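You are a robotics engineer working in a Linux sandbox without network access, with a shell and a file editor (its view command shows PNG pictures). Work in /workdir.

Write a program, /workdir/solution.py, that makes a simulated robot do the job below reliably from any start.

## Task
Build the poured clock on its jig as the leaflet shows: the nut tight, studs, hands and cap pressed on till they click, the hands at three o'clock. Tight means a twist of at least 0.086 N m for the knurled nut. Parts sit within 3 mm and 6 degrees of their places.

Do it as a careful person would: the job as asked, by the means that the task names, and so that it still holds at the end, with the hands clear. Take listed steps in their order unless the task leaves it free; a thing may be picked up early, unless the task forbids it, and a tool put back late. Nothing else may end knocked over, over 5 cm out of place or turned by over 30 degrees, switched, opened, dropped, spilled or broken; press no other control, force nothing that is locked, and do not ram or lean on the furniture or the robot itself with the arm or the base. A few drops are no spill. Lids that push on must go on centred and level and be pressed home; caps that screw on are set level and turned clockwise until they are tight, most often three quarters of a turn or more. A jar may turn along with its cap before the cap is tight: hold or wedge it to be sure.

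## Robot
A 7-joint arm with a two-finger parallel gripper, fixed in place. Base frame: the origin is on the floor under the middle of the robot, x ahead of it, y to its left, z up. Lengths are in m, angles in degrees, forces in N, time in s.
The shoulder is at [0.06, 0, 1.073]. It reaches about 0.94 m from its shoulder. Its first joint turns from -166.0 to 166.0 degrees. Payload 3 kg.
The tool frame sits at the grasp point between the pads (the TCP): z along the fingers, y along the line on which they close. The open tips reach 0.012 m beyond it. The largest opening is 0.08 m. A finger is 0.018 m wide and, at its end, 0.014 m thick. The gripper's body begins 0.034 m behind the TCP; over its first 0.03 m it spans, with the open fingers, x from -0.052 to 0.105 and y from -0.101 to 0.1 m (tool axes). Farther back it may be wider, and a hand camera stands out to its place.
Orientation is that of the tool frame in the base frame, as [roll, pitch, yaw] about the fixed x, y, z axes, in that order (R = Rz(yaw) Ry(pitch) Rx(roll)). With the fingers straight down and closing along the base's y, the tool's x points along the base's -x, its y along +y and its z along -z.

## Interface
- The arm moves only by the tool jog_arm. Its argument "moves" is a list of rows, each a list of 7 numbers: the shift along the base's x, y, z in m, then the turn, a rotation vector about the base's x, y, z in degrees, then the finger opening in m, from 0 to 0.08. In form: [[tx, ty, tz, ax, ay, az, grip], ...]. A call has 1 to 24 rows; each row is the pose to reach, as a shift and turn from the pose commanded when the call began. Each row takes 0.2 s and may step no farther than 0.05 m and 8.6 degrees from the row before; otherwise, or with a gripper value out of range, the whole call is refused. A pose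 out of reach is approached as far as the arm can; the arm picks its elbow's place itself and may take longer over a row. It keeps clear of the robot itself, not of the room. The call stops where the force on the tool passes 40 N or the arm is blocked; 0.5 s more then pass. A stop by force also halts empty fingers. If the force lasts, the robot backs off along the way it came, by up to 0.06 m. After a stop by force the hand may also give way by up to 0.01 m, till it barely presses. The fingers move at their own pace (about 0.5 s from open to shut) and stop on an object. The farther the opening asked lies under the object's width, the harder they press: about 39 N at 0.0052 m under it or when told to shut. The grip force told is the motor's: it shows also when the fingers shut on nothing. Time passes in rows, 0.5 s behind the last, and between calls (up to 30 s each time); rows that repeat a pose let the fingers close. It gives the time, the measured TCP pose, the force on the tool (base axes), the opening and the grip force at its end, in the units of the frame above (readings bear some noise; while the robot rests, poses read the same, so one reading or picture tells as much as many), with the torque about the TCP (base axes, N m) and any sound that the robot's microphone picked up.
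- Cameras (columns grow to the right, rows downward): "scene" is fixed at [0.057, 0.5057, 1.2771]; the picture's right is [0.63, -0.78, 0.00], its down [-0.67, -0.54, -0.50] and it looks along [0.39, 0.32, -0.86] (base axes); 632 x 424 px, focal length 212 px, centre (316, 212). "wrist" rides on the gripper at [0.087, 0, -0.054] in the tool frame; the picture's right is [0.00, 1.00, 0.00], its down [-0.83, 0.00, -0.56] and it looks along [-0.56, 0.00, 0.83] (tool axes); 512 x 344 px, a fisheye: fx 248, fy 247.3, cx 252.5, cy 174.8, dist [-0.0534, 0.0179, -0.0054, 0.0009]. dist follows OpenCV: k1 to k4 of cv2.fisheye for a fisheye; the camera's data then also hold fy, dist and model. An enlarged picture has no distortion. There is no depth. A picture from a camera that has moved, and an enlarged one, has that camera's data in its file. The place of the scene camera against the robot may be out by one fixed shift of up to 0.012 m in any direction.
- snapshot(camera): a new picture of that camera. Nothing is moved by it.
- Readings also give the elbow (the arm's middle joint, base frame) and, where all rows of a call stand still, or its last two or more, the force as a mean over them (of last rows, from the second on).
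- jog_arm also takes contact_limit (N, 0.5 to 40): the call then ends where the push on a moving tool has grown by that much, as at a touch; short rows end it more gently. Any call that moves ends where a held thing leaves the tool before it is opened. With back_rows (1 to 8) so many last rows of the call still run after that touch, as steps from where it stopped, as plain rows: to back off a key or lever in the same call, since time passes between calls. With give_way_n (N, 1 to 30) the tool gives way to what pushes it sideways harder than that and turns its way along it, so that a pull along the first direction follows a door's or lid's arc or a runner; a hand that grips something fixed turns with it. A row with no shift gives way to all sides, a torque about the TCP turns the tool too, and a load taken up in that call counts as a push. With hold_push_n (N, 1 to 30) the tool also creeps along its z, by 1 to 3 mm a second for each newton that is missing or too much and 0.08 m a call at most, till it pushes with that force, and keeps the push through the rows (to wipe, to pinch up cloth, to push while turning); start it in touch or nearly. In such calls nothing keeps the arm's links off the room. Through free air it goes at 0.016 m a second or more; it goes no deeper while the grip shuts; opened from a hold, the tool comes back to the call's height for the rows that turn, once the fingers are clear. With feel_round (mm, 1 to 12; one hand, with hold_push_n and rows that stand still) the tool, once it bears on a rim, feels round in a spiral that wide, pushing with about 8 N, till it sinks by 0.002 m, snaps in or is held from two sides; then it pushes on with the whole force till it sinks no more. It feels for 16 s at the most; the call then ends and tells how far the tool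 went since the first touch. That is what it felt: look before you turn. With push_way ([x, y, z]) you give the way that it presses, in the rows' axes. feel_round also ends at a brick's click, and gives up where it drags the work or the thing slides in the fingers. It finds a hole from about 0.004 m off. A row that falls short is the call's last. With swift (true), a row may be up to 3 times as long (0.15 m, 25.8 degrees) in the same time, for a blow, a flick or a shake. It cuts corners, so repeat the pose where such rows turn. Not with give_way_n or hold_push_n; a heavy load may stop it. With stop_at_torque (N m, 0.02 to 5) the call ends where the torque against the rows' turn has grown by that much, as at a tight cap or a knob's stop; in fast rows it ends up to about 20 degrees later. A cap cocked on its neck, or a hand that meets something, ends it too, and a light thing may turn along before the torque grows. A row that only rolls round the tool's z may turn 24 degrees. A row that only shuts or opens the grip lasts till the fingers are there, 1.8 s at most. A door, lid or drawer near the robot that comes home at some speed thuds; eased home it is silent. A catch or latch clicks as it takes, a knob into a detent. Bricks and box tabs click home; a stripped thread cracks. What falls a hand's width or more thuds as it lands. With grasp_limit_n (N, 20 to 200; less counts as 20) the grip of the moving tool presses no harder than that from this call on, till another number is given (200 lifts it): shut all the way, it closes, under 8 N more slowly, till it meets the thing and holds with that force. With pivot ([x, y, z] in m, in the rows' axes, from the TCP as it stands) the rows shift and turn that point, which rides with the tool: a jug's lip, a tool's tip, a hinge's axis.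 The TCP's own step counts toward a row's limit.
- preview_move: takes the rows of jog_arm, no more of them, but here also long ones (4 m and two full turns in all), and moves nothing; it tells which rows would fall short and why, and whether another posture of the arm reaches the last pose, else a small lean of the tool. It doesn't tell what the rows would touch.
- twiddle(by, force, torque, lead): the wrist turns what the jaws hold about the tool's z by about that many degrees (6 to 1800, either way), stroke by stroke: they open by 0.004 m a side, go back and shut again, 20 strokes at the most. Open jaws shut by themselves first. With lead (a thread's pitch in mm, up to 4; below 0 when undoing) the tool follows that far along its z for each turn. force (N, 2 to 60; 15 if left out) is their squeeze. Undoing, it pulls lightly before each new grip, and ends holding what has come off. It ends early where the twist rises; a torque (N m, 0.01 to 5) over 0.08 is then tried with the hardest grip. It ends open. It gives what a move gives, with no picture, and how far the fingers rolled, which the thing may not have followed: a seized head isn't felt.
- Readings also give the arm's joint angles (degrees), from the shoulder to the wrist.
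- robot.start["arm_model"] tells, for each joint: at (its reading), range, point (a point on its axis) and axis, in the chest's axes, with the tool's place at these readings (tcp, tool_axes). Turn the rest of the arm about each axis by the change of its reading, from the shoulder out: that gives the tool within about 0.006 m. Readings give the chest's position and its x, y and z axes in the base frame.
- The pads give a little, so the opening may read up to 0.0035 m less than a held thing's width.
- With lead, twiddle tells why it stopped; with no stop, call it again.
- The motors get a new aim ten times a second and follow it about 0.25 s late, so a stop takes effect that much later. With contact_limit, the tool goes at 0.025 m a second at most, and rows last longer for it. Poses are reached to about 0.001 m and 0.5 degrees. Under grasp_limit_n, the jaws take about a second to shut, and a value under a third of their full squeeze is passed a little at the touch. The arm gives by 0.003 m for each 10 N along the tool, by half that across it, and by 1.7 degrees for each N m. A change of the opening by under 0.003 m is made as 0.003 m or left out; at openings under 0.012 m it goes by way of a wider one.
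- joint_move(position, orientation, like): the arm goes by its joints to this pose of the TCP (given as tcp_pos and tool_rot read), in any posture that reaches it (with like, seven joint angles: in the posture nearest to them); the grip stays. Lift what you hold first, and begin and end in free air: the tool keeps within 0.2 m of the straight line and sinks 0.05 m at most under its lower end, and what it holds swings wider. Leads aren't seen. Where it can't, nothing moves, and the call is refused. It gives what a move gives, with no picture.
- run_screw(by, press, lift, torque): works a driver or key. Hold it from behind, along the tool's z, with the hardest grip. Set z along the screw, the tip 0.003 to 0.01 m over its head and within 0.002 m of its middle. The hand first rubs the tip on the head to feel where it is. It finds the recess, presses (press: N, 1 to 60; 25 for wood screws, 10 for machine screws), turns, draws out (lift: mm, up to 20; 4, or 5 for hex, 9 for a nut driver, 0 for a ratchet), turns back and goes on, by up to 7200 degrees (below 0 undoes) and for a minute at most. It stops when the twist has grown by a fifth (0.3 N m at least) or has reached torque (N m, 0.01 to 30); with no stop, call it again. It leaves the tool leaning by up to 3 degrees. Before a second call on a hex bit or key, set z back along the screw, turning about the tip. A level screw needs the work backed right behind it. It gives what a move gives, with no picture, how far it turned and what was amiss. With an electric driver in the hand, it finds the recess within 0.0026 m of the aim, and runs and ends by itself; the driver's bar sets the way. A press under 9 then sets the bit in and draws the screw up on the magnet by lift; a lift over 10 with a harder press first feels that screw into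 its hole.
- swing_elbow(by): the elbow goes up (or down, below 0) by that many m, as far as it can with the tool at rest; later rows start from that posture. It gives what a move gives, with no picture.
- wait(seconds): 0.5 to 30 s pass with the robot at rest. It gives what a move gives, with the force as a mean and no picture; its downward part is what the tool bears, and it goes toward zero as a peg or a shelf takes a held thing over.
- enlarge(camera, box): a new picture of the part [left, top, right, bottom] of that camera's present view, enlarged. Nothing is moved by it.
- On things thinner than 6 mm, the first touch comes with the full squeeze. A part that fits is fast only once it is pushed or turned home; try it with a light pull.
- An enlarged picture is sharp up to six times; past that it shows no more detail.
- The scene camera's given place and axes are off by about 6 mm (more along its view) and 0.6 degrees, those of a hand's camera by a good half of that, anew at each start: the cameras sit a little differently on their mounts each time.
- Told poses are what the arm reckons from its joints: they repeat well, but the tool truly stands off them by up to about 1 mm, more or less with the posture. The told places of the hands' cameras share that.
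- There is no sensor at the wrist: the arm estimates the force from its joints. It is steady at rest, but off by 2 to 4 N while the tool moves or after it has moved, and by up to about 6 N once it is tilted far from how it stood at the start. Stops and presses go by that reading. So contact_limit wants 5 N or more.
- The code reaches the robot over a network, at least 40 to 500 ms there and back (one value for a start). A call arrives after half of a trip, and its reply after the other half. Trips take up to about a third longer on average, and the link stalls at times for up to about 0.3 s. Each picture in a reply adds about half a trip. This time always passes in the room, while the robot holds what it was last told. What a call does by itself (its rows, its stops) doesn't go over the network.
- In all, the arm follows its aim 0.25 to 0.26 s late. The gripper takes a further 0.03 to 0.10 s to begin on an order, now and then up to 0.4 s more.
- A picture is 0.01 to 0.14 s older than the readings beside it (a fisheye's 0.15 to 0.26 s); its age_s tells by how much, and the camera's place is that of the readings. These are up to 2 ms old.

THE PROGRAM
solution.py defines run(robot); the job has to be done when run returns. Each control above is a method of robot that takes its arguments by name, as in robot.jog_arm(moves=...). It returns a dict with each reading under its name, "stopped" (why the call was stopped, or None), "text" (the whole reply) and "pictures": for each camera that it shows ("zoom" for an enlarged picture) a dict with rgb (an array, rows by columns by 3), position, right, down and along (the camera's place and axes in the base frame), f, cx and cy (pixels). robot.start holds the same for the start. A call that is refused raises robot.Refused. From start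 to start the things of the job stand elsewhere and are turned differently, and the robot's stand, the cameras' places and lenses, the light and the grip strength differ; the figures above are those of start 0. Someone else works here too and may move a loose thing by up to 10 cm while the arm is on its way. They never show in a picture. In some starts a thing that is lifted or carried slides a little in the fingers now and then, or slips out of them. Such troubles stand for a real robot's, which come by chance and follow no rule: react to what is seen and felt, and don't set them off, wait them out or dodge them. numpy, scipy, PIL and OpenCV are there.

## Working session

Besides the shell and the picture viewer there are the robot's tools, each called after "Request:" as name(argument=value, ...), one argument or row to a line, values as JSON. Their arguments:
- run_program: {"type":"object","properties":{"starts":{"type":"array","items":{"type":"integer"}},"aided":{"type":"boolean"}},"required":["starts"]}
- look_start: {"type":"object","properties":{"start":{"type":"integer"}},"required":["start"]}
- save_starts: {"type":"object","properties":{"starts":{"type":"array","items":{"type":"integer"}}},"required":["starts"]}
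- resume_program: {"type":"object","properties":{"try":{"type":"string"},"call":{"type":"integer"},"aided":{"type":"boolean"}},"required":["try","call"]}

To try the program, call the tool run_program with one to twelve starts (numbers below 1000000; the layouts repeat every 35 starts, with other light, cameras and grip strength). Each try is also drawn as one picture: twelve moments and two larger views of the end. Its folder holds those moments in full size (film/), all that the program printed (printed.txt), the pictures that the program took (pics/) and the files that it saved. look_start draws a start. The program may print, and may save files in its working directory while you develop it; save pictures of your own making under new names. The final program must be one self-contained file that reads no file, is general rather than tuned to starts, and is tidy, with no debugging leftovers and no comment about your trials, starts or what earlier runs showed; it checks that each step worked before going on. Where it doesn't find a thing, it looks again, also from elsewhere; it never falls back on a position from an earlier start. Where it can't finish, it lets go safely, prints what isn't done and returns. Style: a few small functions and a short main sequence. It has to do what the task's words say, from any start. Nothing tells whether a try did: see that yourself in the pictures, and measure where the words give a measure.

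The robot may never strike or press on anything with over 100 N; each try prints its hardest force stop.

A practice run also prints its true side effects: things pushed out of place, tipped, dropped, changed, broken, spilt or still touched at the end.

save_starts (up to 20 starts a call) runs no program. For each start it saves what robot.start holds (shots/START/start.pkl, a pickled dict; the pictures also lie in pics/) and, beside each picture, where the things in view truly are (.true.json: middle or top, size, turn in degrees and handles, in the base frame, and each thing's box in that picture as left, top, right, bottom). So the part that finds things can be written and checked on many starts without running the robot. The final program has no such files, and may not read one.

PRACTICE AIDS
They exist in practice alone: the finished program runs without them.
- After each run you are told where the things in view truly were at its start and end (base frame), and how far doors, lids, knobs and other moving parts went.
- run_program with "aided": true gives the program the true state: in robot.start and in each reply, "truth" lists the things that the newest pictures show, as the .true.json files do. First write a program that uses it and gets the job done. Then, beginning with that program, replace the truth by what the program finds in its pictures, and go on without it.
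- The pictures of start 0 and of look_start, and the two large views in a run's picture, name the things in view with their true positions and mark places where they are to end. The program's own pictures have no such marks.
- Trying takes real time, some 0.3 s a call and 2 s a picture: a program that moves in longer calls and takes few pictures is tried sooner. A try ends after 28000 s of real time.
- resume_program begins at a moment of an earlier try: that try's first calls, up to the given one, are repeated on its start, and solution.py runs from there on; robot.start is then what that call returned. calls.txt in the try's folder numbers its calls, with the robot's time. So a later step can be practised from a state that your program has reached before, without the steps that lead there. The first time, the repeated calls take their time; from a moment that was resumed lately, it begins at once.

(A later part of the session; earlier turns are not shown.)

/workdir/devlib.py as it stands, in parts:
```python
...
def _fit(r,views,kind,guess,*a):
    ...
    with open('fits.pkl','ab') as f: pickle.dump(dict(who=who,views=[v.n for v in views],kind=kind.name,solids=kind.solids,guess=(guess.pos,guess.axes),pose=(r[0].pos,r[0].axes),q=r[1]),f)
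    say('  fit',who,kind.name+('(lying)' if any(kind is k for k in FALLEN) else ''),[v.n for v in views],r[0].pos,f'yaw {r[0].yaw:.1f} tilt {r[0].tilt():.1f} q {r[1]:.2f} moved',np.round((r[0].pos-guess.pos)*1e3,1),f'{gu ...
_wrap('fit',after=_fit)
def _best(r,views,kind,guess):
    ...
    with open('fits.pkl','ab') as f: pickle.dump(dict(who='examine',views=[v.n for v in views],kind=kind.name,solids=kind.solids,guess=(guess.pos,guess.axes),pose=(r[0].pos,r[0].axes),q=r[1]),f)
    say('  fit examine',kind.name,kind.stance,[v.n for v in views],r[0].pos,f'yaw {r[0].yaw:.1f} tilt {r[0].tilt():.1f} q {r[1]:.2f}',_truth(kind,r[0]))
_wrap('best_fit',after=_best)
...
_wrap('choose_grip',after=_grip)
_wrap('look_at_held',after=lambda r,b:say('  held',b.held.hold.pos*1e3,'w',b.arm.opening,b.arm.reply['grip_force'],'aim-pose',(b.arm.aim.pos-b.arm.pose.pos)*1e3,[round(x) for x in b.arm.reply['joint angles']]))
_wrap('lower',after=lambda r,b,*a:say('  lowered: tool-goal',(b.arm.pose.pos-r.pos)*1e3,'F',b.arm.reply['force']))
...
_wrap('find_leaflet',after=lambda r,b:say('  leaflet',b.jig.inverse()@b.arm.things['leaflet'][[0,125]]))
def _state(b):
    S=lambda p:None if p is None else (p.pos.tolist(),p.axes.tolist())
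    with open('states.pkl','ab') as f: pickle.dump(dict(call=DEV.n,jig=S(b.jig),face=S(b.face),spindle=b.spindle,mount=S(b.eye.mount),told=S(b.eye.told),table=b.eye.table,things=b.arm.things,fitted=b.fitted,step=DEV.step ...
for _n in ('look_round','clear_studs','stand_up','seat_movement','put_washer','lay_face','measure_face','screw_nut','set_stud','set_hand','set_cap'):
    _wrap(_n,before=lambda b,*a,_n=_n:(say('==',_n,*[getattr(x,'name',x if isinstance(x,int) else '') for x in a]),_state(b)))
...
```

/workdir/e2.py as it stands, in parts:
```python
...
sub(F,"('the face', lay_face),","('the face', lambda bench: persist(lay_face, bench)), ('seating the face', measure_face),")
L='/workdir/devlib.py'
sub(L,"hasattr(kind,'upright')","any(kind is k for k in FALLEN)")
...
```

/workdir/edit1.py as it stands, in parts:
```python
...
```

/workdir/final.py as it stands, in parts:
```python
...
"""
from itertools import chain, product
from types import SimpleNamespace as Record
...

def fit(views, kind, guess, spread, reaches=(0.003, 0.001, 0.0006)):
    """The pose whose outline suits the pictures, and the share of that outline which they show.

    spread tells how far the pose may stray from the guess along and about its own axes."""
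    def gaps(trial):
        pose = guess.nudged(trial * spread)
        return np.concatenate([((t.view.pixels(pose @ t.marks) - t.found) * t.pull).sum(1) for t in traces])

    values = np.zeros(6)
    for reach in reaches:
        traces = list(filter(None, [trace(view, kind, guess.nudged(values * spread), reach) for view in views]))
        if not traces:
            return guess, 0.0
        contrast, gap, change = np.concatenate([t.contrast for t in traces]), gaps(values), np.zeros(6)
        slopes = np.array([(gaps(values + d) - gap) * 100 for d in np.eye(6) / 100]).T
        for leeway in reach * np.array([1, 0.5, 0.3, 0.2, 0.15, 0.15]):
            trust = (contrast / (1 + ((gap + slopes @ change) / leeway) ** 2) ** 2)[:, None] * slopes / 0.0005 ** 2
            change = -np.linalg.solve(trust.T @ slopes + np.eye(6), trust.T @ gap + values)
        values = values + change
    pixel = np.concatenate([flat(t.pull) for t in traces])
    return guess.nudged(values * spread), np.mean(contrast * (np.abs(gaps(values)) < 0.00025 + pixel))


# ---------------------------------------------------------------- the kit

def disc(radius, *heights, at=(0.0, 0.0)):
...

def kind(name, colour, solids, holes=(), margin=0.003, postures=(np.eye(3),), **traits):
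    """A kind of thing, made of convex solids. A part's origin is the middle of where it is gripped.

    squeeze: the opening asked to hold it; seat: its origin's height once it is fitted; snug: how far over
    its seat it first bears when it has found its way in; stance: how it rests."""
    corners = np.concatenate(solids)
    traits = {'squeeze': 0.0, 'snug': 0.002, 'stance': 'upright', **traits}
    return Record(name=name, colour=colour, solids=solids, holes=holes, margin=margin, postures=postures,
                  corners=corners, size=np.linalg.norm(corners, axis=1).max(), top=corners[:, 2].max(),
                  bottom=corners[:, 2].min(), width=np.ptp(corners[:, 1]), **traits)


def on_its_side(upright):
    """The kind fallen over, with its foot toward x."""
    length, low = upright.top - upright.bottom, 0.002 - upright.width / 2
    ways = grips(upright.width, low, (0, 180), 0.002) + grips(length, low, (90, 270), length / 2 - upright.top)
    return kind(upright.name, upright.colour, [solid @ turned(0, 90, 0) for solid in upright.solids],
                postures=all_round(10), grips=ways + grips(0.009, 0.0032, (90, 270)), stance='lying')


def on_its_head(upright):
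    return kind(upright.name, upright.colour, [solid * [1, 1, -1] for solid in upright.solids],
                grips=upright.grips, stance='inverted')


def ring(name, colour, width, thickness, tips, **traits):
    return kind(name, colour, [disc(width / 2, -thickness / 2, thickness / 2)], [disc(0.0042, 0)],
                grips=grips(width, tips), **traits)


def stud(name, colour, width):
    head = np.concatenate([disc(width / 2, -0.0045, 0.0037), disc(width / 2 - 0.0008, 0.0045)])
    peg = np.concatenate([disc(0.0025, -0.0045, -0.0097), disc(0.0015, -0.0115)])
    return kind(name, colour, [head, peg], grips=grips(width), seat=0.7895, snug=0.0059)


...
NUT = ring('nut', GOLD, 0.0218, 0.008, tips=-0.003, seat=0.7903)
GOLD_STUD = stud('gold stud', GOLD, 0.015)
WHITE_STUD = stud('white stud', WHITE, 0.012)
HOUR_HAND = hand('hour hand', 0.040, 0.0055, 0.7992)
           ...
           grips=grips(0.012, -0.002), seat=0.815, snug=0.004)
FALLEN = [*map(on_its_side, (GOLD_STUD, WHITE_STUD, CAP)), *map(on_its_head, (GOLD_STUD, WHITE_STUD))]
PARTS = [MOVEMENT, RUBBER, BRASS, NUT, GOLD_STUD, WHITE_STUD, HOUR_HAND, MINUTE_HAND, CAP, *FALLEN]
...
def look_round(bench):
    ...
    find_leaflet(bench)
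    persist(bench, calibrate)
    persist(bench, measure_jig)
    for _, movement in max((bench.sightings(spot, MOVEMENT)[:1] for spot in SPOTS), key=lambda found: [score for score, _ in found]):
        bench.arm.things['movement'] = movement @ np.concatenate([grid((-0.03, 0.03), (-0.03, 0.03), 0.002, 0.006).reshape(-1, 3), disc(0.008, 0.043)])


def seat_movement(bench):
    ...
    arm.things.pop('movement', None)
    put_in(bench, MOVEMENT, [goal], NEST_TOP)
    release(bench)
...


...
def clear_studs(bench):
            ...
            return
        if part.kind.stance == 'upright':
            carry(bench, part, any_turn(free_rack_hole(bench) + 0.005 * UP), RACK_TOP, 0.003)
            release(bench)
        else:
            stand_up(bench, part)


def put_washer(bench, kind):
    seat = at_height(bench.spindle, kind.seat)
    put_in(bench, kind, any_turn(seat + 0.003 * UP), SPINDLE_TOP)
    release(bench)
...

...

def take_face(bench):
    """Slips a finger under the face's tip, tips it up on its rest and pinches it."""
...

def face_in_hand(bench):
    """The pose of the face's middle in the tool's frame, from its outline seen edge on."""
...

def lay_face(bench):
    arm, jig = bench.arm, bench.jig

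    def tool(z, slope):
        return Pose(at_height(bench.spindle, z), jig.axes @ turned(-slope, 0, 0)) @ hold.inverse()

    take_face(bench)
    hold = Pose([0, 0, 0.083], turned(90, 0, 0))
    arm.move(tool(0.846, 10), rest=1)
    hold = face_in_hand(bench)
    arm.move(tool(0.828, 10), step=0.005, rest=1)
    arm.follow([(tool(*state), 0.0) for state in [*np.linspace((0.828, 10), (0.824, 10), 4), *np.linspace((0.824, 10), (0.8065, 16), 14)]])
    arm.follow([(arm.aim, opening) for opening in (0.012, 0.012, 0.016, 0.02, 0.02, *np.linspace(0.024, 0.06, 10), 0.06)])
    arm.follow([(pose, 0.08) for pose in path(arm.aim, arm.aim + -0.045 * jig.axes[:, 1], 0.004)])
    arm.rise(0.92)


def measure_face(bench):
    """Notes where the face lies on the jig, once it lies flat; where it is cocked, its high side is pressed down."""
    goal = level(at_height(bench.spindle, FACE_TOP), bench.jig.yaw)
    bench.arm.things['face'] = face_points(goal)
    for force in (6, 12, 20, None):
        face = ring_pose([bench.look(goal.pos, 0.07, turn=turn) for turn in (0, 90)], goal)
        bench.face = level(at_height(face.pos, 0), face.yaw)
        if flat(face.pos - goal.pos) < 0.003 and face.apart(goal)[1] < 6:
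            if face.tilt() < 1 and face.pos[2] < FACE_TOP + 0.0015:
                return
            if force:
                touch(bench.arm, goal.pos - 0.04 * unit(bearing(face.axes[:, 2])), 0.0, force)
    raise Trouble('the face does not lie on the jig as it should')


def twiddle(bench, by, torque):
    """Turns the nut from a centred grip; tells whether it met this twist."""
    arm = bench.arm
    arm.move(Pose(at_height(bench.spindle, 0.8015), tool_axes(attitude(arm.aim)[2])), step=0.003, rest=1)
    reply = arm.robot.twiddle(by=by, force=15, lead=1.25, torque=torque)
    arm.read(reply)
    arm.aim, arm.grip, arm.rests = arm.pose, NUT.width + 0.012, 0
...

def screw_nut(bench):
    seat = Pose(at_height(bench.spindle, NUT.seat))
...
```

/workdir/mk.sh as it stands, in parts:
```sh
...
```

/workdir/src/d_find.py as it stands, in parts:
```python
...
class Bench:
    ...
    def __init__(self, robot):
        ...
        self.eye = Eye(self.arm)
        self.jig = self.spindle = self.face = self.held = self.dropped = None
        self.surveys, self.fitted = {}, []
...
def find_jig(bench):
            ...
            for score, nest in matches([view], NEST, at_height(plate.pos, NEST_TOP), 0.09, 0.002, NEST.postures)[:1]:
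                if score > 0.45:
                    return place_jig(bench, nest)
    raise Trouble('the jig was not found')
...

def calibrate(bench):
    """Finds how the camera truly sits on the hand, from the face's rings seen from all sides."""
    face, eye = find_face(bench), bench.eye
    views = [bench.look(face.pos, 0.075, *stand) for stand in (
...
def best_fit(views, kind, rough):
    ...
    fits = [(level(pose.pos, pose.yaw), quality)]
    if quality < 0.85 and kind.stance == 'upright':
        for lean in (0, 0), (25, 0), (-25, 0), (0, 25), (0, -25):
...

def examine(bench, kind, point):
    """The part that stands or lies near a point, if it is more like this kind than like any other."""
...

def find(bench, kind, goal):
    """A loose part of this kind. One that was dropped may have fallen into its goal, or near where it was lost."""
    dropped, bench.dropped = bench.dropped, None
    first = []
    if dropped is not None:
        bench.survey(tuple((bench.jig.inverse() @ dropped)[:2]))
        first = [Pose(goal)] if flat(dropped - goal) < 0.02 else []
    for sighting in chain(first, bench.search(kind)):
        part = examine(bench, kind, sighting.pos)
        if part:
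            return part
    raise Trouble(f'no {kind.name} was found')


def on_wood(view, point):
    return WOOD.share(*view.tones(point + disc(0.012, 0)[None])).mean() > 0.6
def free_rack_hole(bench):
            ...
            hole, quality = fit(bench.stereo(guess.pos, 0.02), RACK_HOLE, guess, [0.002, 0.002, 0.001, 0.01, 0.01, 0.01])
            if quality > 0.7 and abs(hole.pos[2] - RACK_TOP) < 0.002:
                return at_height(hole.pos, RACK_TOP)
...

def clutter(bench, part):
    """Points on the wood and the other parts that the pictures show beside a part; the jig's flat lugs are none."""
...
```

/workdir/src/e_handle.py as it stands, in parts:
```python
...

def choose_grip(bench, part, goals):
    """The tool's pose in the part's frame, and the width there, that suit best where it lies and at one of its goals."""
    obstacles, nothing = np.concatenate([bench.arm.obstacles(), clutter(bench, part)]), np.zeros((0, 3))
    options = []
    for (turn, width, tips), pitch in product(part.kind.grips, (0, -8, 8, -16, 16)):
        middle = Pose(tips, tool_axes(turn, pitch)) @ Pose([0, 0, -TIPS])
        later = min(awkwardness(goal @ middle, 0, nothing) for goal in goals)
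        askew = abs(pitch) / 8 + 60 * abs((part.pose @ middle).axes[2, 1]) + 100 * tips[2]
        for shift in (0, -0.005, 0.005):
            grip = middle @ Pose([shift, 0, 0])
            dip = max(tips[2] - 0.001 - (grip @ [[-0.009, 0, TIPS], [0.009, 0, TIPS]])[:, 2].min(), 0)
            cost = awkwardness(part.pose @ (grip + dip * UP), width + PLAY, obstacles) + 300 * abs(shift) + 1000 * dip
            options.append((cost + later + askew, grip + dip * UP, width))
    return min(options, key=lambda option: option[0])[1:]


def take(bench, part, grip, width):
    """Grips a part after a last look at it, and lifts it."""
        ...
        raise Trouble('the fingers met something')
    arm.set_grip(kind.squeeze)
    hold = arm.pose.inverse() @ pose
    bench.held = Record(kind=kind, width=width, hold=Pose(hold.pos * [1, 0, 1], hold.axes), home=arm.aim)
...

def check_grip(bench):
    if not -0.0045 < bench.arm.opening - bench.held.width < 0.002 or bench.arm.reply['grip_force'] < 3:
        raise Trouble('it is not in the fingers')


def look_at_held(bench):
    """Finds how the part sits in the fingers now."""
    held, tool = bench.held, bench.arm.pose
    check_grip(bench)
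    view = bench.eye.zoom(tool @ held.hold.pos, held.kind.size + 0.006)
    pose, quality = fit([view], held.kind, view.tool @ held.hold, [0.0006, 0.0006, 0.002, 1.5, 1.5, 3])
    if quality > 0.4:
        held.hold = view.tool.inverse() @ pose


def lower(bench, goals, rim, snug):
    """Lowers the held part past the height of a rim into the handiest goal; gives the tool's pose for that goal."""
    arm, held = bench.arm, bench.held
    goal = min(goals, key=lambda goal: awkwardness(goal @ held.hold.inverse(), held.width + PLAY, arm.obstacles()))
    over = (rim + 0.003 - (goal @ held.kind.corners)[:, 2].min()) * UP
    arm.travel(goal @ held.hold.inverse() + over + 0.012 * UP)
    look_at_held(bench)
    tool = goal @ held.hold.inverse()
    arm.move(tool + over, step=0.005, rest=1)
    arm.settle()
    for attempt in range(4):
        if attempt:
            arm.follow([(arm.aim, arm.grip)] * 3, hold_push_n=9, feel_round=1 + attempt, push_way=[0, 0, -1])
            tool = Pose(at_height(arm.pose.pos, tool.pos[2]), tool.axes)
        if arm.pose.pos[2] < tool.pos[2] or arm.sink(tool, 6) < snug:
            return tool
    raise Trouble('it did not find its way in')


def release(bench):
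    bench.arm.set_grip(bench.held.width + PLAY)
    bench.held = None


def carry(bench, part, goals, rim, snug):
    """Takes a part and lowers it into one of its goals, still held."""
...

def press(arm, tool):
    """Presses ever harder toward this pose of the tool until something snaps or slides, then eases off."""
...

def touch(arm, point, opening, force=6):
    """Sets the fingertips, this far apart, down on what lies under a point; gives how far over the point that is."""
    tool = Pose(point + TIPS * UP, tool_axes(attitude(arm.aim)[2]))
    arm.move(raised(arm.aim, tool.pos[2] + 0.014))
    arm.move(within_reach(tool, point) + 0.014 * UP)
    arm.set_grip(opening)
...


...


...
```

```bash
cd /workdir && cp -r src old/src_030 && cat > ed31.py <<'EOF'
from edit1 import *
# ---- fit with a skew between the pictures
block(B,'def fit(views',None,'''def fit(views, kind, guess, spread, reaches=(0.003, 0.001, 0.0006)):
    """The pose whose outline suits the pictures, and the share of that outline which they show.

    spread tells how far the pose may stray from the guess along and about its own axes. A seventh value
    lets the pictures disagree as they would if the camera were slightly turned on its mount."""
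    def pose_in(view, trial):
        return guess.nudged(trial[:6] * spread) + 0.01 * trial[6] * np.cross(UP, view.camera.pos - middle)

    def gaps(trial):
        return np.concatenate([((t.view.pixels(pose_in(t.view, trial) @ t.marks) - t.found) * t.pull).sum(1) for t in traces])

    values, middle = np.zeros(7), np.mean([view.camera.pos for view in views], axis=0)
    for reach in reaches:
        traces = list(filter(None, [trace(view, kind, pose_in(view, values), reach) for view in views]))
        if not traces:
            return guess, 0.0
        contrast, gap, change = np.concatenate([t.contrast for t in traces]), gaps(values), np.zeros(7)
        slopes = np.array([(gaps(values + d) - gap) * 100 for d in np.eye(7) / 100]).T
        for leeway in reach * np.array([1, 0.5, 0.3, 0.2, 0.15, 0.15]):
            trust = (contrast / (1 + ((gap + slopes @ change) / leeway) ** 2) ** 2)[:, None] * slopes / 0.0005 ** 2
            change = -np.linalg.solve(trust.T @ slopes + np.eye(7), trust.T @ gap + values)
        values = values + change
    pixel = np.concatenate([flat(t.pull) for t in traces])
    return guess.nudged(values[:6] * spread), np.mean(contrast * (np.abs(gaps(values)) < 0.00025 + pixel))
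''')

# ---- kit
block(C,'def kind(name','def ring(name','''def kind(name, colour, solids, holes=(), margin=0.003, postures=(np.eye(3),), **traits):
    """A kind of thing, made of convex solids. A part's origin is the middle of where it is gripped.

    squeeze: the opening asked to hold it; seat: its origin's height once it is fitted; snug: how far over
    its seat it first bears when it has found its way in; tipped: by how much it has fallen over."""
    corners = np.concatenate(solids)
    traits = {'squeeze': 0.0, 'snug': 0.002, 'tipped': 0, **traits}
    return Record(name=name, colour=colour, solids=solids, holes=holes, margin=margin, postures=postures,
                  corners=corners, size=np.linalg.norm(corners, axis=1).max(), top=corners[:, 2].max(),
                  bottom=corners[:, 2].min(), width=np.ptp(corners[:, 1]), **traits)


def fallen(upright, tipped):
    """The kind tipped over by so many degrees, with its foot toward x."""
    solids = [solid @ turned(0, tipped, 0) for solid in upright.solids]
    corners, ways = np.concatenate(solids), []
    for turn in range(0, 360, 15):
        across, along = unit(turn + 90.0), unit(float(turn))
        low, high = np.percentile(corners @ across, (0, 100))
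        tips = (low + high) / 2 * across + 0.002 * along[0] * along + (corners[:, 2].min() + 0.002) * UP
        ways.append((turn, high - low, tips))
    return kind(upright.name, upright.colour, solids, postures=all_round(10), tipped=tipped,
                grips=ways + grips(0.009, 0.0032, (90, 270)) * (tipped == 90),
                foot=upright.bottom * turned(0, tipped, 0)[2])


def on_its_head(upright):
    return kind(upright.name, upright.colour, [solid * [1, 1, -1] for solid in upright.solids],
                grips=upright.grips, tipped=180, foot=np.array([upright.width / 2, 0, 0]))


''')
sub(C,"def stud(name, colour, width):\n","def stud(name, colour, width, plain):\n    \"\"\"plain: how little the brightness varies over its top.\"\"\"\n")
sub(C,"seat=0.7895, snug=0.0059)","seat=0.7895, snug=0.0059, plain=plain)")
sub(C,"GOLD, 0.015)","GOLD, 0.015, 0.045)")
sub(C,"WHITE, 0.012)","WHITE, 0.012, 0.024)")
sub(C,"FALLEN = [*map(on_its_side, (GOLD_STUD, WHITE_STUD, CAP)), *map(on_its_head, (GOLD_STUD, WHITE_STUD))]",
 "FALLEN = [fallen(GOLD_STUD, 90), fallen(GOLD_STUD, 50), fallen(WHITE_STUD, 90), fallen(WHITE_STUD, 57), fallen(CAP, 90)]")
sub(C,"\nCASE = ","RING = kind('ring', CREAM, [disc(0.0046, 0)])\n\nCASE = ")

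# ---- finding
sub(D,"if score > 0.45:\n                    return place_jig","if score > 0.3:\n                    return place_jig")
sub(D,"quality < 0.85 and kind.stance == 'upright'","quality < 0.85 and not kind.tipped")
block(D,'def examine(','def find(bench','''def stands_on_its_head(stud):
    """Tells it from the stud's height, or from the peg that shows where its plain top should be."""
    tops = [view.tones(around(stud.pose @ [0, 0, stud.kind.top], 0.003, 0.0003))[2] for view in stud.views]
    roughness = min(np.std(top - ndimage.gaussian_filter(top, 4)) for top in tops)
    return stud.pose.tilt() < 15 and (stud.pose.pos[2] < TABLE + 0.0075 or roughness > stud.kind.plain)


def examine(bench, kind, point):
    """The part that stands or lies near a point, if it is more like this kind than like any other."""
    views, parts = bench.stereo(point, kind.size + 0.025), []
    for shape in [shape for shape in PARTS if shape.colour is kind.colour]:
        step = max(shape.margin / 5, shape.size / 35)
        roughs = [rough for _, rough in matches(views, shape, point, 0.015, step, shape.postures, np.arange(-4, 7) * 0.004)]
        for rough in [rough for rough in roughs if bench.is_loose(rough.pos) or flat(rough.pos - point) < 0.004][:1]:
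            pose, quality = best_fit(views, shape, rough)
            pose = tab_side(views, pose) if kind is MOVEMENT else pose
            parts.append(Record(kind=shape, pose=pose, views=views, quality=quality - 0.04 * bool(shape.tipped)))
    part = max(parts, key=lambda part: part.quality, default=None)
    if not part or part.quality < 0.55 or part.kind.name != kind.name:
        return None
    if hasattr(part.kind, 'plain') and stands_on_its_head(part):
        part.kind, part.pose = on_its_head(part.kind), level(part.pose.pos - 0.0008 * UP)
    return part


''')
sub(D,"if quality > 0.7 and abs(hole.pos[2]","if quality > 0.55 and abs(hole.pos[2]")
sub(D,"def clutter(bench, part):",'''def open_spot(bench):
    """A place on the table in front of the jig where no part lies."""
    spots = [bench.jig @ [x, -0.175, TABLE] for x in (0, -0.05, 0.05, -0.1)]
    view = bench.look(spots[0], 0.13, height=0.25, lean=3, pitch=20)
    tones = [view.tones(around(spot, 0.03, 0.002)) for spot in spots]
    return spots[np.argmin([round(50 * (GOLD.share(*there) + WHITE.share(*there)).mean()) for there in tones])]


def clutter(bench, part):''')

# ---- handling
block(E,'def choose_grip','def take(','''def choose_grip(bench, part, goals):
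    """The tool's pose in the part's frame, and the width there, that suit best where it lies and at one of its goals."""
    obstacles, options = np.concatenate([bench.arm.obstacles(), clutter(bench, part)]), []
    obstacles = obstacles[flat(obstacles - part.pose.pos) < 0.2]
    for (turn, width, tips), pitch in product(part.kind.grips, (0, -8, 8, -16, 16)):
        middle = Pose(tips, tool_axes(turn, pitch)) @ Pose([0, 0, -TIPS])
        later = min(awkwardness(goal @ middle, 0, obstacles[:0]) for goal in goals[::3])
        askew = abs(pitch) / 8 + 60 * abs((part.pose @ middle).axes[2, 1]) + 100 * tips[2] + 300 * abs(width - part.kind.width)
        for shift in (0, -0.005, 0.005):
            grip = middle @ Pose([shift, 0, 0])
            dip = max(tips[2] - 0.001 - (grip @ [[-0.009, 0, TIPS], [0.009, 0, TIPS]])[:, 2].min(), 0)
            cost = awkwardness(part.pose @ (grip + dip * UP), width + PLAY, obstacles) + 300 * abs(shift) + 1000 * dip
            options.append((cost + later + askew, grip + dip * UP, width))
    return min(options, key=lambda option: option[0])[1:]


''')
sub(E,"    arm.set_grip(kind.squeeze)\n","    arm.follow([(arm.aim, max(width - 0.0005, kind.squeeze + 0.0035))] + [(arm.aim, kind.squeeze)] * 3)\n")
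block(E,'def check_grip','def press(arm','''def check_grip(bench):
    held, arm = bench.held, bench.arm
    if not min(held.width, held.kind.width) - 0.0045 < arm.opening < held.width + 0.002 or arm.reply['grip_force'] < 3:
        raise Trouble('it is not in the fingers')


def take_aim(bench, goal, place):
    """Finds how the part sits in the fingers now, and where the place's mark is; gives the tool's pose for the goal."""
    held, tool = bench.held, bench.arm.pose
    check_grip(bench)
    view = bench.eye.zoom(tool @ held.hold.pos - 0.008 * UP, held.kind.size + 0.016)
    pose, quality = fit([view], held.kind, view.tool @ held.hold, [0.0006, 0.0006, 0.002, 1.5, 1.5, 3])
    if quality > 0.4:
        held.hold = view.tool.inverse() @ pose
    if place.mark:
        mark, quality = fit([view], place.mark, Pose(at_height(goal.pos, place.rim)), [0.002, 0.002, 0, 0, 0, 0])
        goal = Pose(at_height(mark.pos, goal.pos[2]), goal.axes) if quality > 0.6 else goal
    return goal @ held.hold.inverse()


def destination(goals, rim, snug, mark=None):
    """Where a part goes: its possible poses, the height that it has to pass, and what shows at that height."""
    return Record(goals=goals, rim=rim, snug=snug, mark=mark)


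def lower(bench, place):
    """Lowers the held part into the handiest goal; gives the tool's pose for that goal."""
    arm, held = bench.arm, bench.held
    goal = min(place.goals, key=lambda goal: awkwardness(goal @ held.hold.inverse(), held.width + PLAY, arm.obstacles()))
    over = (place.rim + 0.003 - (goal @ held.kind.corners)[:, 2].min()) * UP
    arm.travel(goal @ held.hold.inverse() + over + 0.012 * UP)
    for attempt in range(4):
        tool = take_aim(bench, goal, place)
        arm.move(tool + over, step=0.005, rest=1)
        arm.settle()
        if arm.sink(tool, 6) < place.snug:
            return tool
        if attempt or not place.mark:
            arm.follow([(arm.aim, arm.grip)] * 3, hold_push_n=9, feel_round=2 + attempt / 2, push_way=[0, 0, -1])
            tool = Pose(at_height(arm.pose.pos, tool.pos[2]), tool.axes)
            if arm.pose.pos[2] < tool.pos[2] or arm.sink(tool, 6) < place.snug:
                return tool
        arm.rise(tool.pos[2] + over[2] + 0.012)
    raise Trouble('it did not find its way in')


def release(bench):
    bench.arm.set_grip(bench.held.width + PLAY)
    bench.held = None


def carry(bench, part, place):
    """Takes a part and lowers it into a place, still held."""
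    take(bench, part, *choose_grip(bench, part, place.goals))
    bench.arm.heard = ''
    return lower(bench, place)


def stand_up(bench, part):
    """Lays a fallen part in the open, takes it with a tipped hand and tips that back; a stud goes into the rack.

    One that stands on its head is only laid on its side. Gives where the part is put."""
    spot, heading = open_spot(bench), bench.jig.yaw + 75
    racked = part.kind.tipped < 180 and 'stud' in part.kind.name
    foot = free_rack_hole(bench) - 0.005 * UP if racked else spot
    carry(bench, part, destination([level(spot - part.kind.bottom * UP, heading)], TABLE, 0.02))
    release(bench)
    laid = examine(bench, part.kind, spot + 0.015 * UP)
    if laid and laid.kind.tipped == part.kind.tipped == 180:
        laid.pose = level(laid.pose.pos, heading)
    elif not laid or laid.kind.tipped % 180 == 0 or part.kind.tipped == 180 or abs(wrap(laid.pose.yaw - heading)) > 35:
        return spot + 0.015 * UP
    kind, heel = laid.kind, -0.002 if laid.kind.tipped == 180 else -0.0045
    take(bench, laid, Pose([heel, 0, kind.bottom], tool_axes(180, 47)) @ Pose([0.009, 0, -TIPS]), kind.width)
    goal = level(foot, bench.jig.yaw - 90) @ Pose([0.0007, 0, 0], turned(0, min(kind.tipped, 73), 0)) @ Pose(-kind.foot)
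    lower(bench, destination([goal], foot[2] + 0.005, 0.003 if racked else 0.02))
    release(bench)
    return at_height(foot, 0.755)


def put_in(bench, kind, place):
    """Finds a part of this kind and lowers it into its place, still held."""
    part = find(bench, kind, place.goals[0].pos)
    for _ in range(3):
        if part and part.kind.tipped:
            part = examine(bench, kind, stand_up(bench, part))
    if not part or part.kind.tipped:
        raise Trouble('it did not stay upright')
    return carry(bench, part, place)


''')
block(E,'def touch(arm',None,'''def touch(arm, point, opening, force=6):
    """Sets the fingertips, this far apart, down on what lies under a point; gives how far over the point that is."""
    tool = within_reach(Pose(point + TIPS * UP, tool_axes(attitude(arm.aim)[2])), point)
    arm.move(raised(arm.aim, tool.pos[2] + 0.014))
    arm.move(raised(tool, arm.aim.pos[2]))
    arm.set_grip(opening)
    arm.sink(tool + -0.004 * UP, force)
    return arm.pose.pos[2] - tool.pos[2]


def let_go(bench):
    """Puts back what is still in the fingers, notes where the work was left, and lifts the hand clear."""
    arm, held = bench.arm, bench.held
    bench.held = None
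    if held and arm.opening > held.kind.squeeze + 0.0005 and 'left the tool' not in str(arm.reply['stopped']):
        arm.travel(held.home + 0.02 * UP)
        arm.sink(held.home)
    bench.left_at = arm.pose.pos
    arm.set_grip(min(max(arm.opening + PLAY, 0.02), 0.08))
    arm.rise()


def persist(bench, step, *details):
    """Does a step, and after trouble does it again from its start."""
    for _ in range(5):
        try:
            return step(bench, *details)
        except Trouble as trouble:
            print(f'{step.__name__}: {trouble}')
            with suppress(Trouble):
                let_go(bench)
    raise Trouble(f'{step.__name__} failed again and again')
''')
sub(A,"from itertools","from contextlib import suppress\nfrom itertools")
sub(D,"self.held = self.dropped = None","self.held = self.left_at = None")
block(D,'def find(bench','def on_wood','''def find(bench, kind, goal):
    """A loose part of this kind. After trouble it may be at its goal, or near where the hand left it."""
    left_at, bench.left_at = bench.left_at, None
    first = []
    if left_at is not None:
        bench.survey(tuple((bench.jig.inverse() @ left_at)[:2]))
        first = [Pose(goal)] if flat(left_at - goal) < 0.02 else []
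    for sighting in chain(first, bench.search(kind)):
        part = examine(bench, kind, sighting.pos)
        if part:
            return part
    raise Trouble(f'no {kind.name} was found')


''')

# ---- steps
sub(F,"put_in(bench, MOVEMENT, [goal], NEST_TOP)","put_in(bench, MOVEMENT, destination([goal], NEST_TOP, MOVEMENT.snug))")
sub(F,"""        if part.kind.stance == 'upright':
            carry(bench, part, any_turn(free_rack_hole(bench) + 0.005 * UP), RACK_TOP, 0.003)
            release(bench)
        else:
            stand_up(bench, part)
""","""        if part.kind.tipped:
            stand_up(bench, part)
        else:
            carry(bench, part, destination(any_turn(free_rack_hole(bench) + 0.005 * UP), RACK_TOP, 0.003))
            release(bench)
""")
sub(F,"put_in(bench, kind, any_turn(seat + 0.003 * UP), SPINDLE_TOP)","put_in(bench, kind, destination(any_turn(seat + 0.003 * UP), SPINDLE_TOP, kind.snug))")
block(F,'def take_face','def face_in_hand','''def guide(arm, steps, trail):
    """Follows steps and adds them to a trail; where the hand is held up, it goes back along the whole trail."""
    trail += steps
    if not arm.follow(steps):
        here = np.argmin([pose.apart(arm.pose)[0] for pose, _ in trail])
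        arm.follow([(pose, arm.grip) for pose in path(arm.aim, trail[here][0], 0.005)] + trail[here::-1])
        raise Trouble('the hand was held up')


def take_face(bench):
    """Slips a finger under the face's tip, tips it up on its rest and pinches it; gives the hand's trail."""
    arm, face, trail = bench.arm, find_face(bench), []
    face = ring_pose([bench.look(face.pos, 0.075, height=0.2, lean=5, pitch=15)], face)
    face = level(at_height(face.pos, REST_TOP + 0.008), face.yaw)
    under = scoop(face, 0, 48, 0.05) + -0.0015 * UP
    before = under + -0.045 * face.axes[:, 1]
    aside = max(wrap(face.yaw + 150 - bearing(before.pos - SHOULDER)), 0)
    arm.travel(Pose(before.pos + 0.12 * UP, tool_axes(face.yaw + 180 - aside, 0, 55)), 0.05)
    if not (arm.move(before + 0.1 * UP) and arm.move(before, step=0.005, contact_limit=8)):
        raise Trouble('the hand met something')
    guide(arm, [(pose, 0.05) for pose in path(before, under, 0.005) + [under] * 2], trail)
    tipping = [*np.linspace((0, 48, 0.05), (8, 42, 0.04), 9), *np.linspace((8, 42, 0.04), (12, 37, 0.028), 7)]
    guide(arm, [(scoop(face, *state), state[2]) for state in tipping] + [(scoop(face, 12, 37, 0.02), 0.0)] * 6, trail)
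    guide(arm, [(scoop(face, *state), 0.0) for state in np.linspace((12, 37, 0.02), (22, 25, 0.009), 11)], trail)
    lifted = Pose(at_height(arm.aim.pos, 0.875), tool_axes(face.yaw + 180, 0, 80))
    guide(arm, [(pose, 0.0) for pose in path(arm.aim, lifted, 0.008) + [lifted]], trail)
    if arm.opening < 0.003:
        raise Trouble('it is not in the fingers')
    return trail


''')
block(F,'def lay_face','def twiddle','''def lay_face(bench):
    """Threads the face onto the spindle, sloping as the hand needs it, and lets its tip down by opening."""
    def tool(z, slope):
        return Pose(at_height(bench.spindle, z), jig.axes @ turned(-slope, 0, 0)) @ hold.inverse()

    arm, jig, hold = bench.arm, bench.jig, Pose([0, 0, 0.083], turned(90, 0, 0))
    trail = take_face(bench)
    guide(arm, [(pose, 0.0) for pose in path(arm.aim, tool(0.846, 10), 0.02) + [tool(0.846, 10)]], trail)
    hold = face_in_hand(bench)
    guide(arm, [(pose, 0.0) for pose in path(arm.aim, tool(0.828, 10), 0.005) + [tool(0.828, 10)]], trail)
    threading = [*np.linspace((0.828, 10), (0.824, 10), 4), *np.linspace((0.824, 10), (0.8065, 16), 14)]
    guide(arm, [(tool(*state), 0.0) for state in threading], trail)
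    arm.follow([(arm.aim, opening) for opening in (0.012, 0.012, 0.016, 0.02, 0.02, *np.linspace(0.024, 0.06, 10), 0.06)])
    arm.follow([(pose, 0.08) for pose in path(arm.aim, arm.aim + -0.045 * jig.axes[:, 1], 0.004)])
    arm.rise(0.92)
    arm.things['face'] = face_points(level(at_height(bench.spindle, FACE_TOP), jig.yaw))


def measure_face(bench):
    goal = level(at_height(bench.spindle, FACE_TOP), bench.jig.yaw)
    face = ring_pose([bench.look(goal.pos, 0.07, turn=turn) for turn in (0, 90)], goal)
    if flat(face.pos - goal.pos) > 0.003 or face.apart(goal)[1] > 6 or face.tilt() > 1.2:
        raise Trouble('the face does not lie on the jig as it should')
    bench.face = level(at_height(face.pos, 0), face.yaw)


def seat_face(bench):
    """Presses the face down over the bush with a fingertip on either side of the spindle."""
    arm, top = bench.arm, at_height(bench.spindle, FACE_TOP)
    arm.travel(Pose(top + 0.05 * UP, tool_axes(bench.jig.yaw + 180)), 0.016)
    for width in (2, 3, 4):
        if touch(arm, top, 0.016, 10) < 0.0013:
            break
        arm.follow([(arm.aim, arm.grip)] * 3, hold_push_n=12, feel_round=width, push_way=[0, 0, -1])
    measure_face(bench)


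''')
block(F,'def screw_nut',None,'''def start_nut(bench):
    seat = at_height(bench.spindle, NUT.seat)
    put_in(bench, NUT, destination(any_turn(seat + 0.0075 * UP), SPINDLE_TOP, NUT.snug))
    release(bench)


def find_nut(bench):
    """The nut's middle, once it is down on the washer."""
    seat = Pose(at_height(bench.spindle, NUT.seat))
    nut, quality = fit(bench.stereo(seat.pos, 0.025), NUT, seat, SPREAD)
    if quality < 0.4 or nut.pos[2] > NUT.seat + 0.002:
        raise Trouble('the nut is not down')
    return nut.pos


def tighten_nut(bench):
    bench.arm.travel(Pose(at_height(bench.spindle, 0.83), tool_axes(bearing(bench.spindle - SHOULDER) + 45)), 0.032)
    bench.arm.unwind()
    if not all(any(twiddle(bench, by, torque) for _ in range(5)) for by, torque in ((720, 0.12), (90, 0.2), (90, 0.2))):
        raise Trouble('it does not get tight')
    find_nut(bench)


def press_on(bench, kind, place):
    """Fits a part that is pressed on till it clicks; if the grip is too weak for that, the fingertips do it."""
    arm = bench.arm
    clicked = press(arm, put_in(bench, kind, place))
    release(bench)
    if not clicked:
        top = at_height(arm.aim @ [0, 0, TIPS], kind.seat + kind.top)
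        height = touch(arm, at_height(place.goals[0].pos, top[2]), 0.007 if kind.holes else 0.0)
        if height > kind.snug or not (press(arm, arm.aim + -height * UP) or arm.pose.pos[2] - TIPS < top[2] + 0.0008):
            raise Trouble(f'the {kind.name} does not click')


def set_stud(bench, hour):
    kind = WHITE_STUD if hour % 3 else GOLD_STUD
    seat = bench.face @ HOURS[hour] + kind.seat * UP
    press_on(bench, kind, destination(any_turn(seat), FACE_TOP, kind.snug, RING))
    bench.arm.things[hour] = seat + disc(kind.width / 2, kind.top)[::3]
    bench.fitted.append(seat)


def hand_goal(bench, kind, hour):
    return level(at_height(bench.spindle, kind.seat), bench.face.yaw + bearing(HOURS[hour]))


def set_hand(bench, kind, hour):
    press_on(bench, kind, destination([hand_goal(bench, kind, hour)], SPINDLE_TOP, kind.snug))


def aim_hand(bench, kind, hour):
    """Sees that a fitted hand points at its hour, and turns it there by its hub if it does not."""
    arm, goal = bench.arm, hand_goal(bench, kind, hour)
    views = bench.stereo(goal.pos, 0.06)
    pose, quality = max((fit(views, kind, goal.nudged([0, 0, 0, 0, 0, turn]), SPREAD) for turn in range(-24, 25, 8)),
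                        key=lambda found: found[1])
    if quality < 0.45 or pose.apart(goal)[0] > 0.0025:
        raise Trouble(f'the {kind.name} does not show on the spindle')
    bench.spindle = at_height(pose.pos, 0)
    if abs(wrap(pose.yaw - goal.yaw)) > 3:
        hand = Record(kind=kind, pose=level(at_height(pose.pos, kind.seat), pose.yaw), views=views)
        grip, width = choose_grip(bench, hand, [goal])
        arm.travel(hand.pose @ grip + 0.03 * UP, width + PLAY)
        arm.sink(hand.pose @ grip)
        arm.set_grip(width - 0.004)
        arm.move(level(hand.pose.pos, goal.yaw) @ grip, rest=1)
        raise Trouble(f'the {kind.name} had to be turned')


def find_centre(bench):
    bench.spindle = at_height(find_nut(bench), 0)


def set_cap(bench):
    seat = at_height(bench.spindle, CAP.seat)
    press_on(bench, CAP, destination(any_turn(seat), SPINDLE_TOP, CAP.snug))
    cap, quality = fit(bench.stereo(seat, 0.03), CAP, Pose(seat), SPREAD)
    if quality < 0.4 or flat(cap.pos - seat) > 0.003:
        bench.arm.travel(Pose(seat + 0.035 * UP, bench.arm.aim.axes))
        raise Trouble('the cap does not show on the spindle')


STEPS = [('the look round', look_round),
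         ('the movement', seat_movement),
         ('clearing the jig', clear_studs),
         ('the rubber washer', put_washer, RUBBER),
         ('the face', lay_face),
         ('seating the face', seat_face),
         ('the brass washer', put_washer, BRASS),
         ('the nut', start_nut),
         ('tightening the nut', tighten_nut),
         ('finding the holes', measure_face),
         *[(f'the stud at {hour}', set_stud, hour) for hour in (12, 3, 6, 9, 1, 2, 4, 5, 7, 8, 10, 11)],
         ('finding the spindle', find_centre),
         ('the hour hand', set_hand, HOUR_HAND, 3),
         ('aiming the hour hand', aim_hand, HOUR_HAND, 3),
         ('the minute hand', set_hand, MINUTE_HAND, 12),
         ('aiming the minute hand', aim_hand, MINUTE_HAND, 12),
         ('the cap', set_cap)]


def run(robot):
    bench = Bench(robot)
    for done, (name, *step) in enumerate(STEPS):
        try:
            persist(bench, *step)
        except (Trouble, robot.Refused) as trouble:
            print(f'Stopped at {name}: {trouble}. Not done:', ', '.join(left[0] for left in STEPS[done:]))
            break
    with suppress(Trouble, robot.Refused):
        let_go(bench)
        bench.arm.rise(0.95)
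''')
sub(F,"    persist(bench, calibrate)\n    persist(bench, measure_jig)\n","    calibrate(bench)\n    measure_jig(bench)\n")
# ---- dev hooks
L='/workdir/devlib.py'
sub(L,"kind.name+('(lying)' if any(kind is k for k in FALLEN) else '')","kind.name+(f'({kind.tipped})' if kind.tipped else '')")
sub(L,"kind.name,kind.stance,","kind.name,kind.tipped,")
sub(L,"_wrap('look_at_held',after=lambda r,b:","_wrap('take_aim',after=lambda r,b,*a:")
sub(L,"'measure_face','screw_nut','set_stud','set_hand','set_cap')","'seat_face','measure_face','start_nut','tighten_nut','set_stud','find_centre','set_hand','aim_hand','set_cap')")
sub(L,"def _state(b):","_wrap('guide',after=lambda r,arm,*a:say('  guide',[round(x) for x in arm.reply['joint angles']],arm.reply['force'],arm.opening))\ndef _state(b):")
EOF
python3 ed31.py && ./mk.sh && grep -n "stance\|dropped" src/*.py; grep -n "arm.opening > held" src/e_handle.py
```

```text
1231 final.py
src/a_base.py:73:        if isinstance(other, Pose):
src/a_base.py:88:        """The distance and the angle to another pose."""
src/f_steps.py:40:            distance = flat(point - bench.spindle)
src/f_steps.py:41:            if score > 0.56 and 0.03 < distance < 0.16 and not (distance > 0.11 and on_wood(bench.surveys[spot], point)):
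168:    if held and arm.opening > held.kind.squeeze + 0.0005 and 'left the tool' not in str(arm.reply['stopped']):
```

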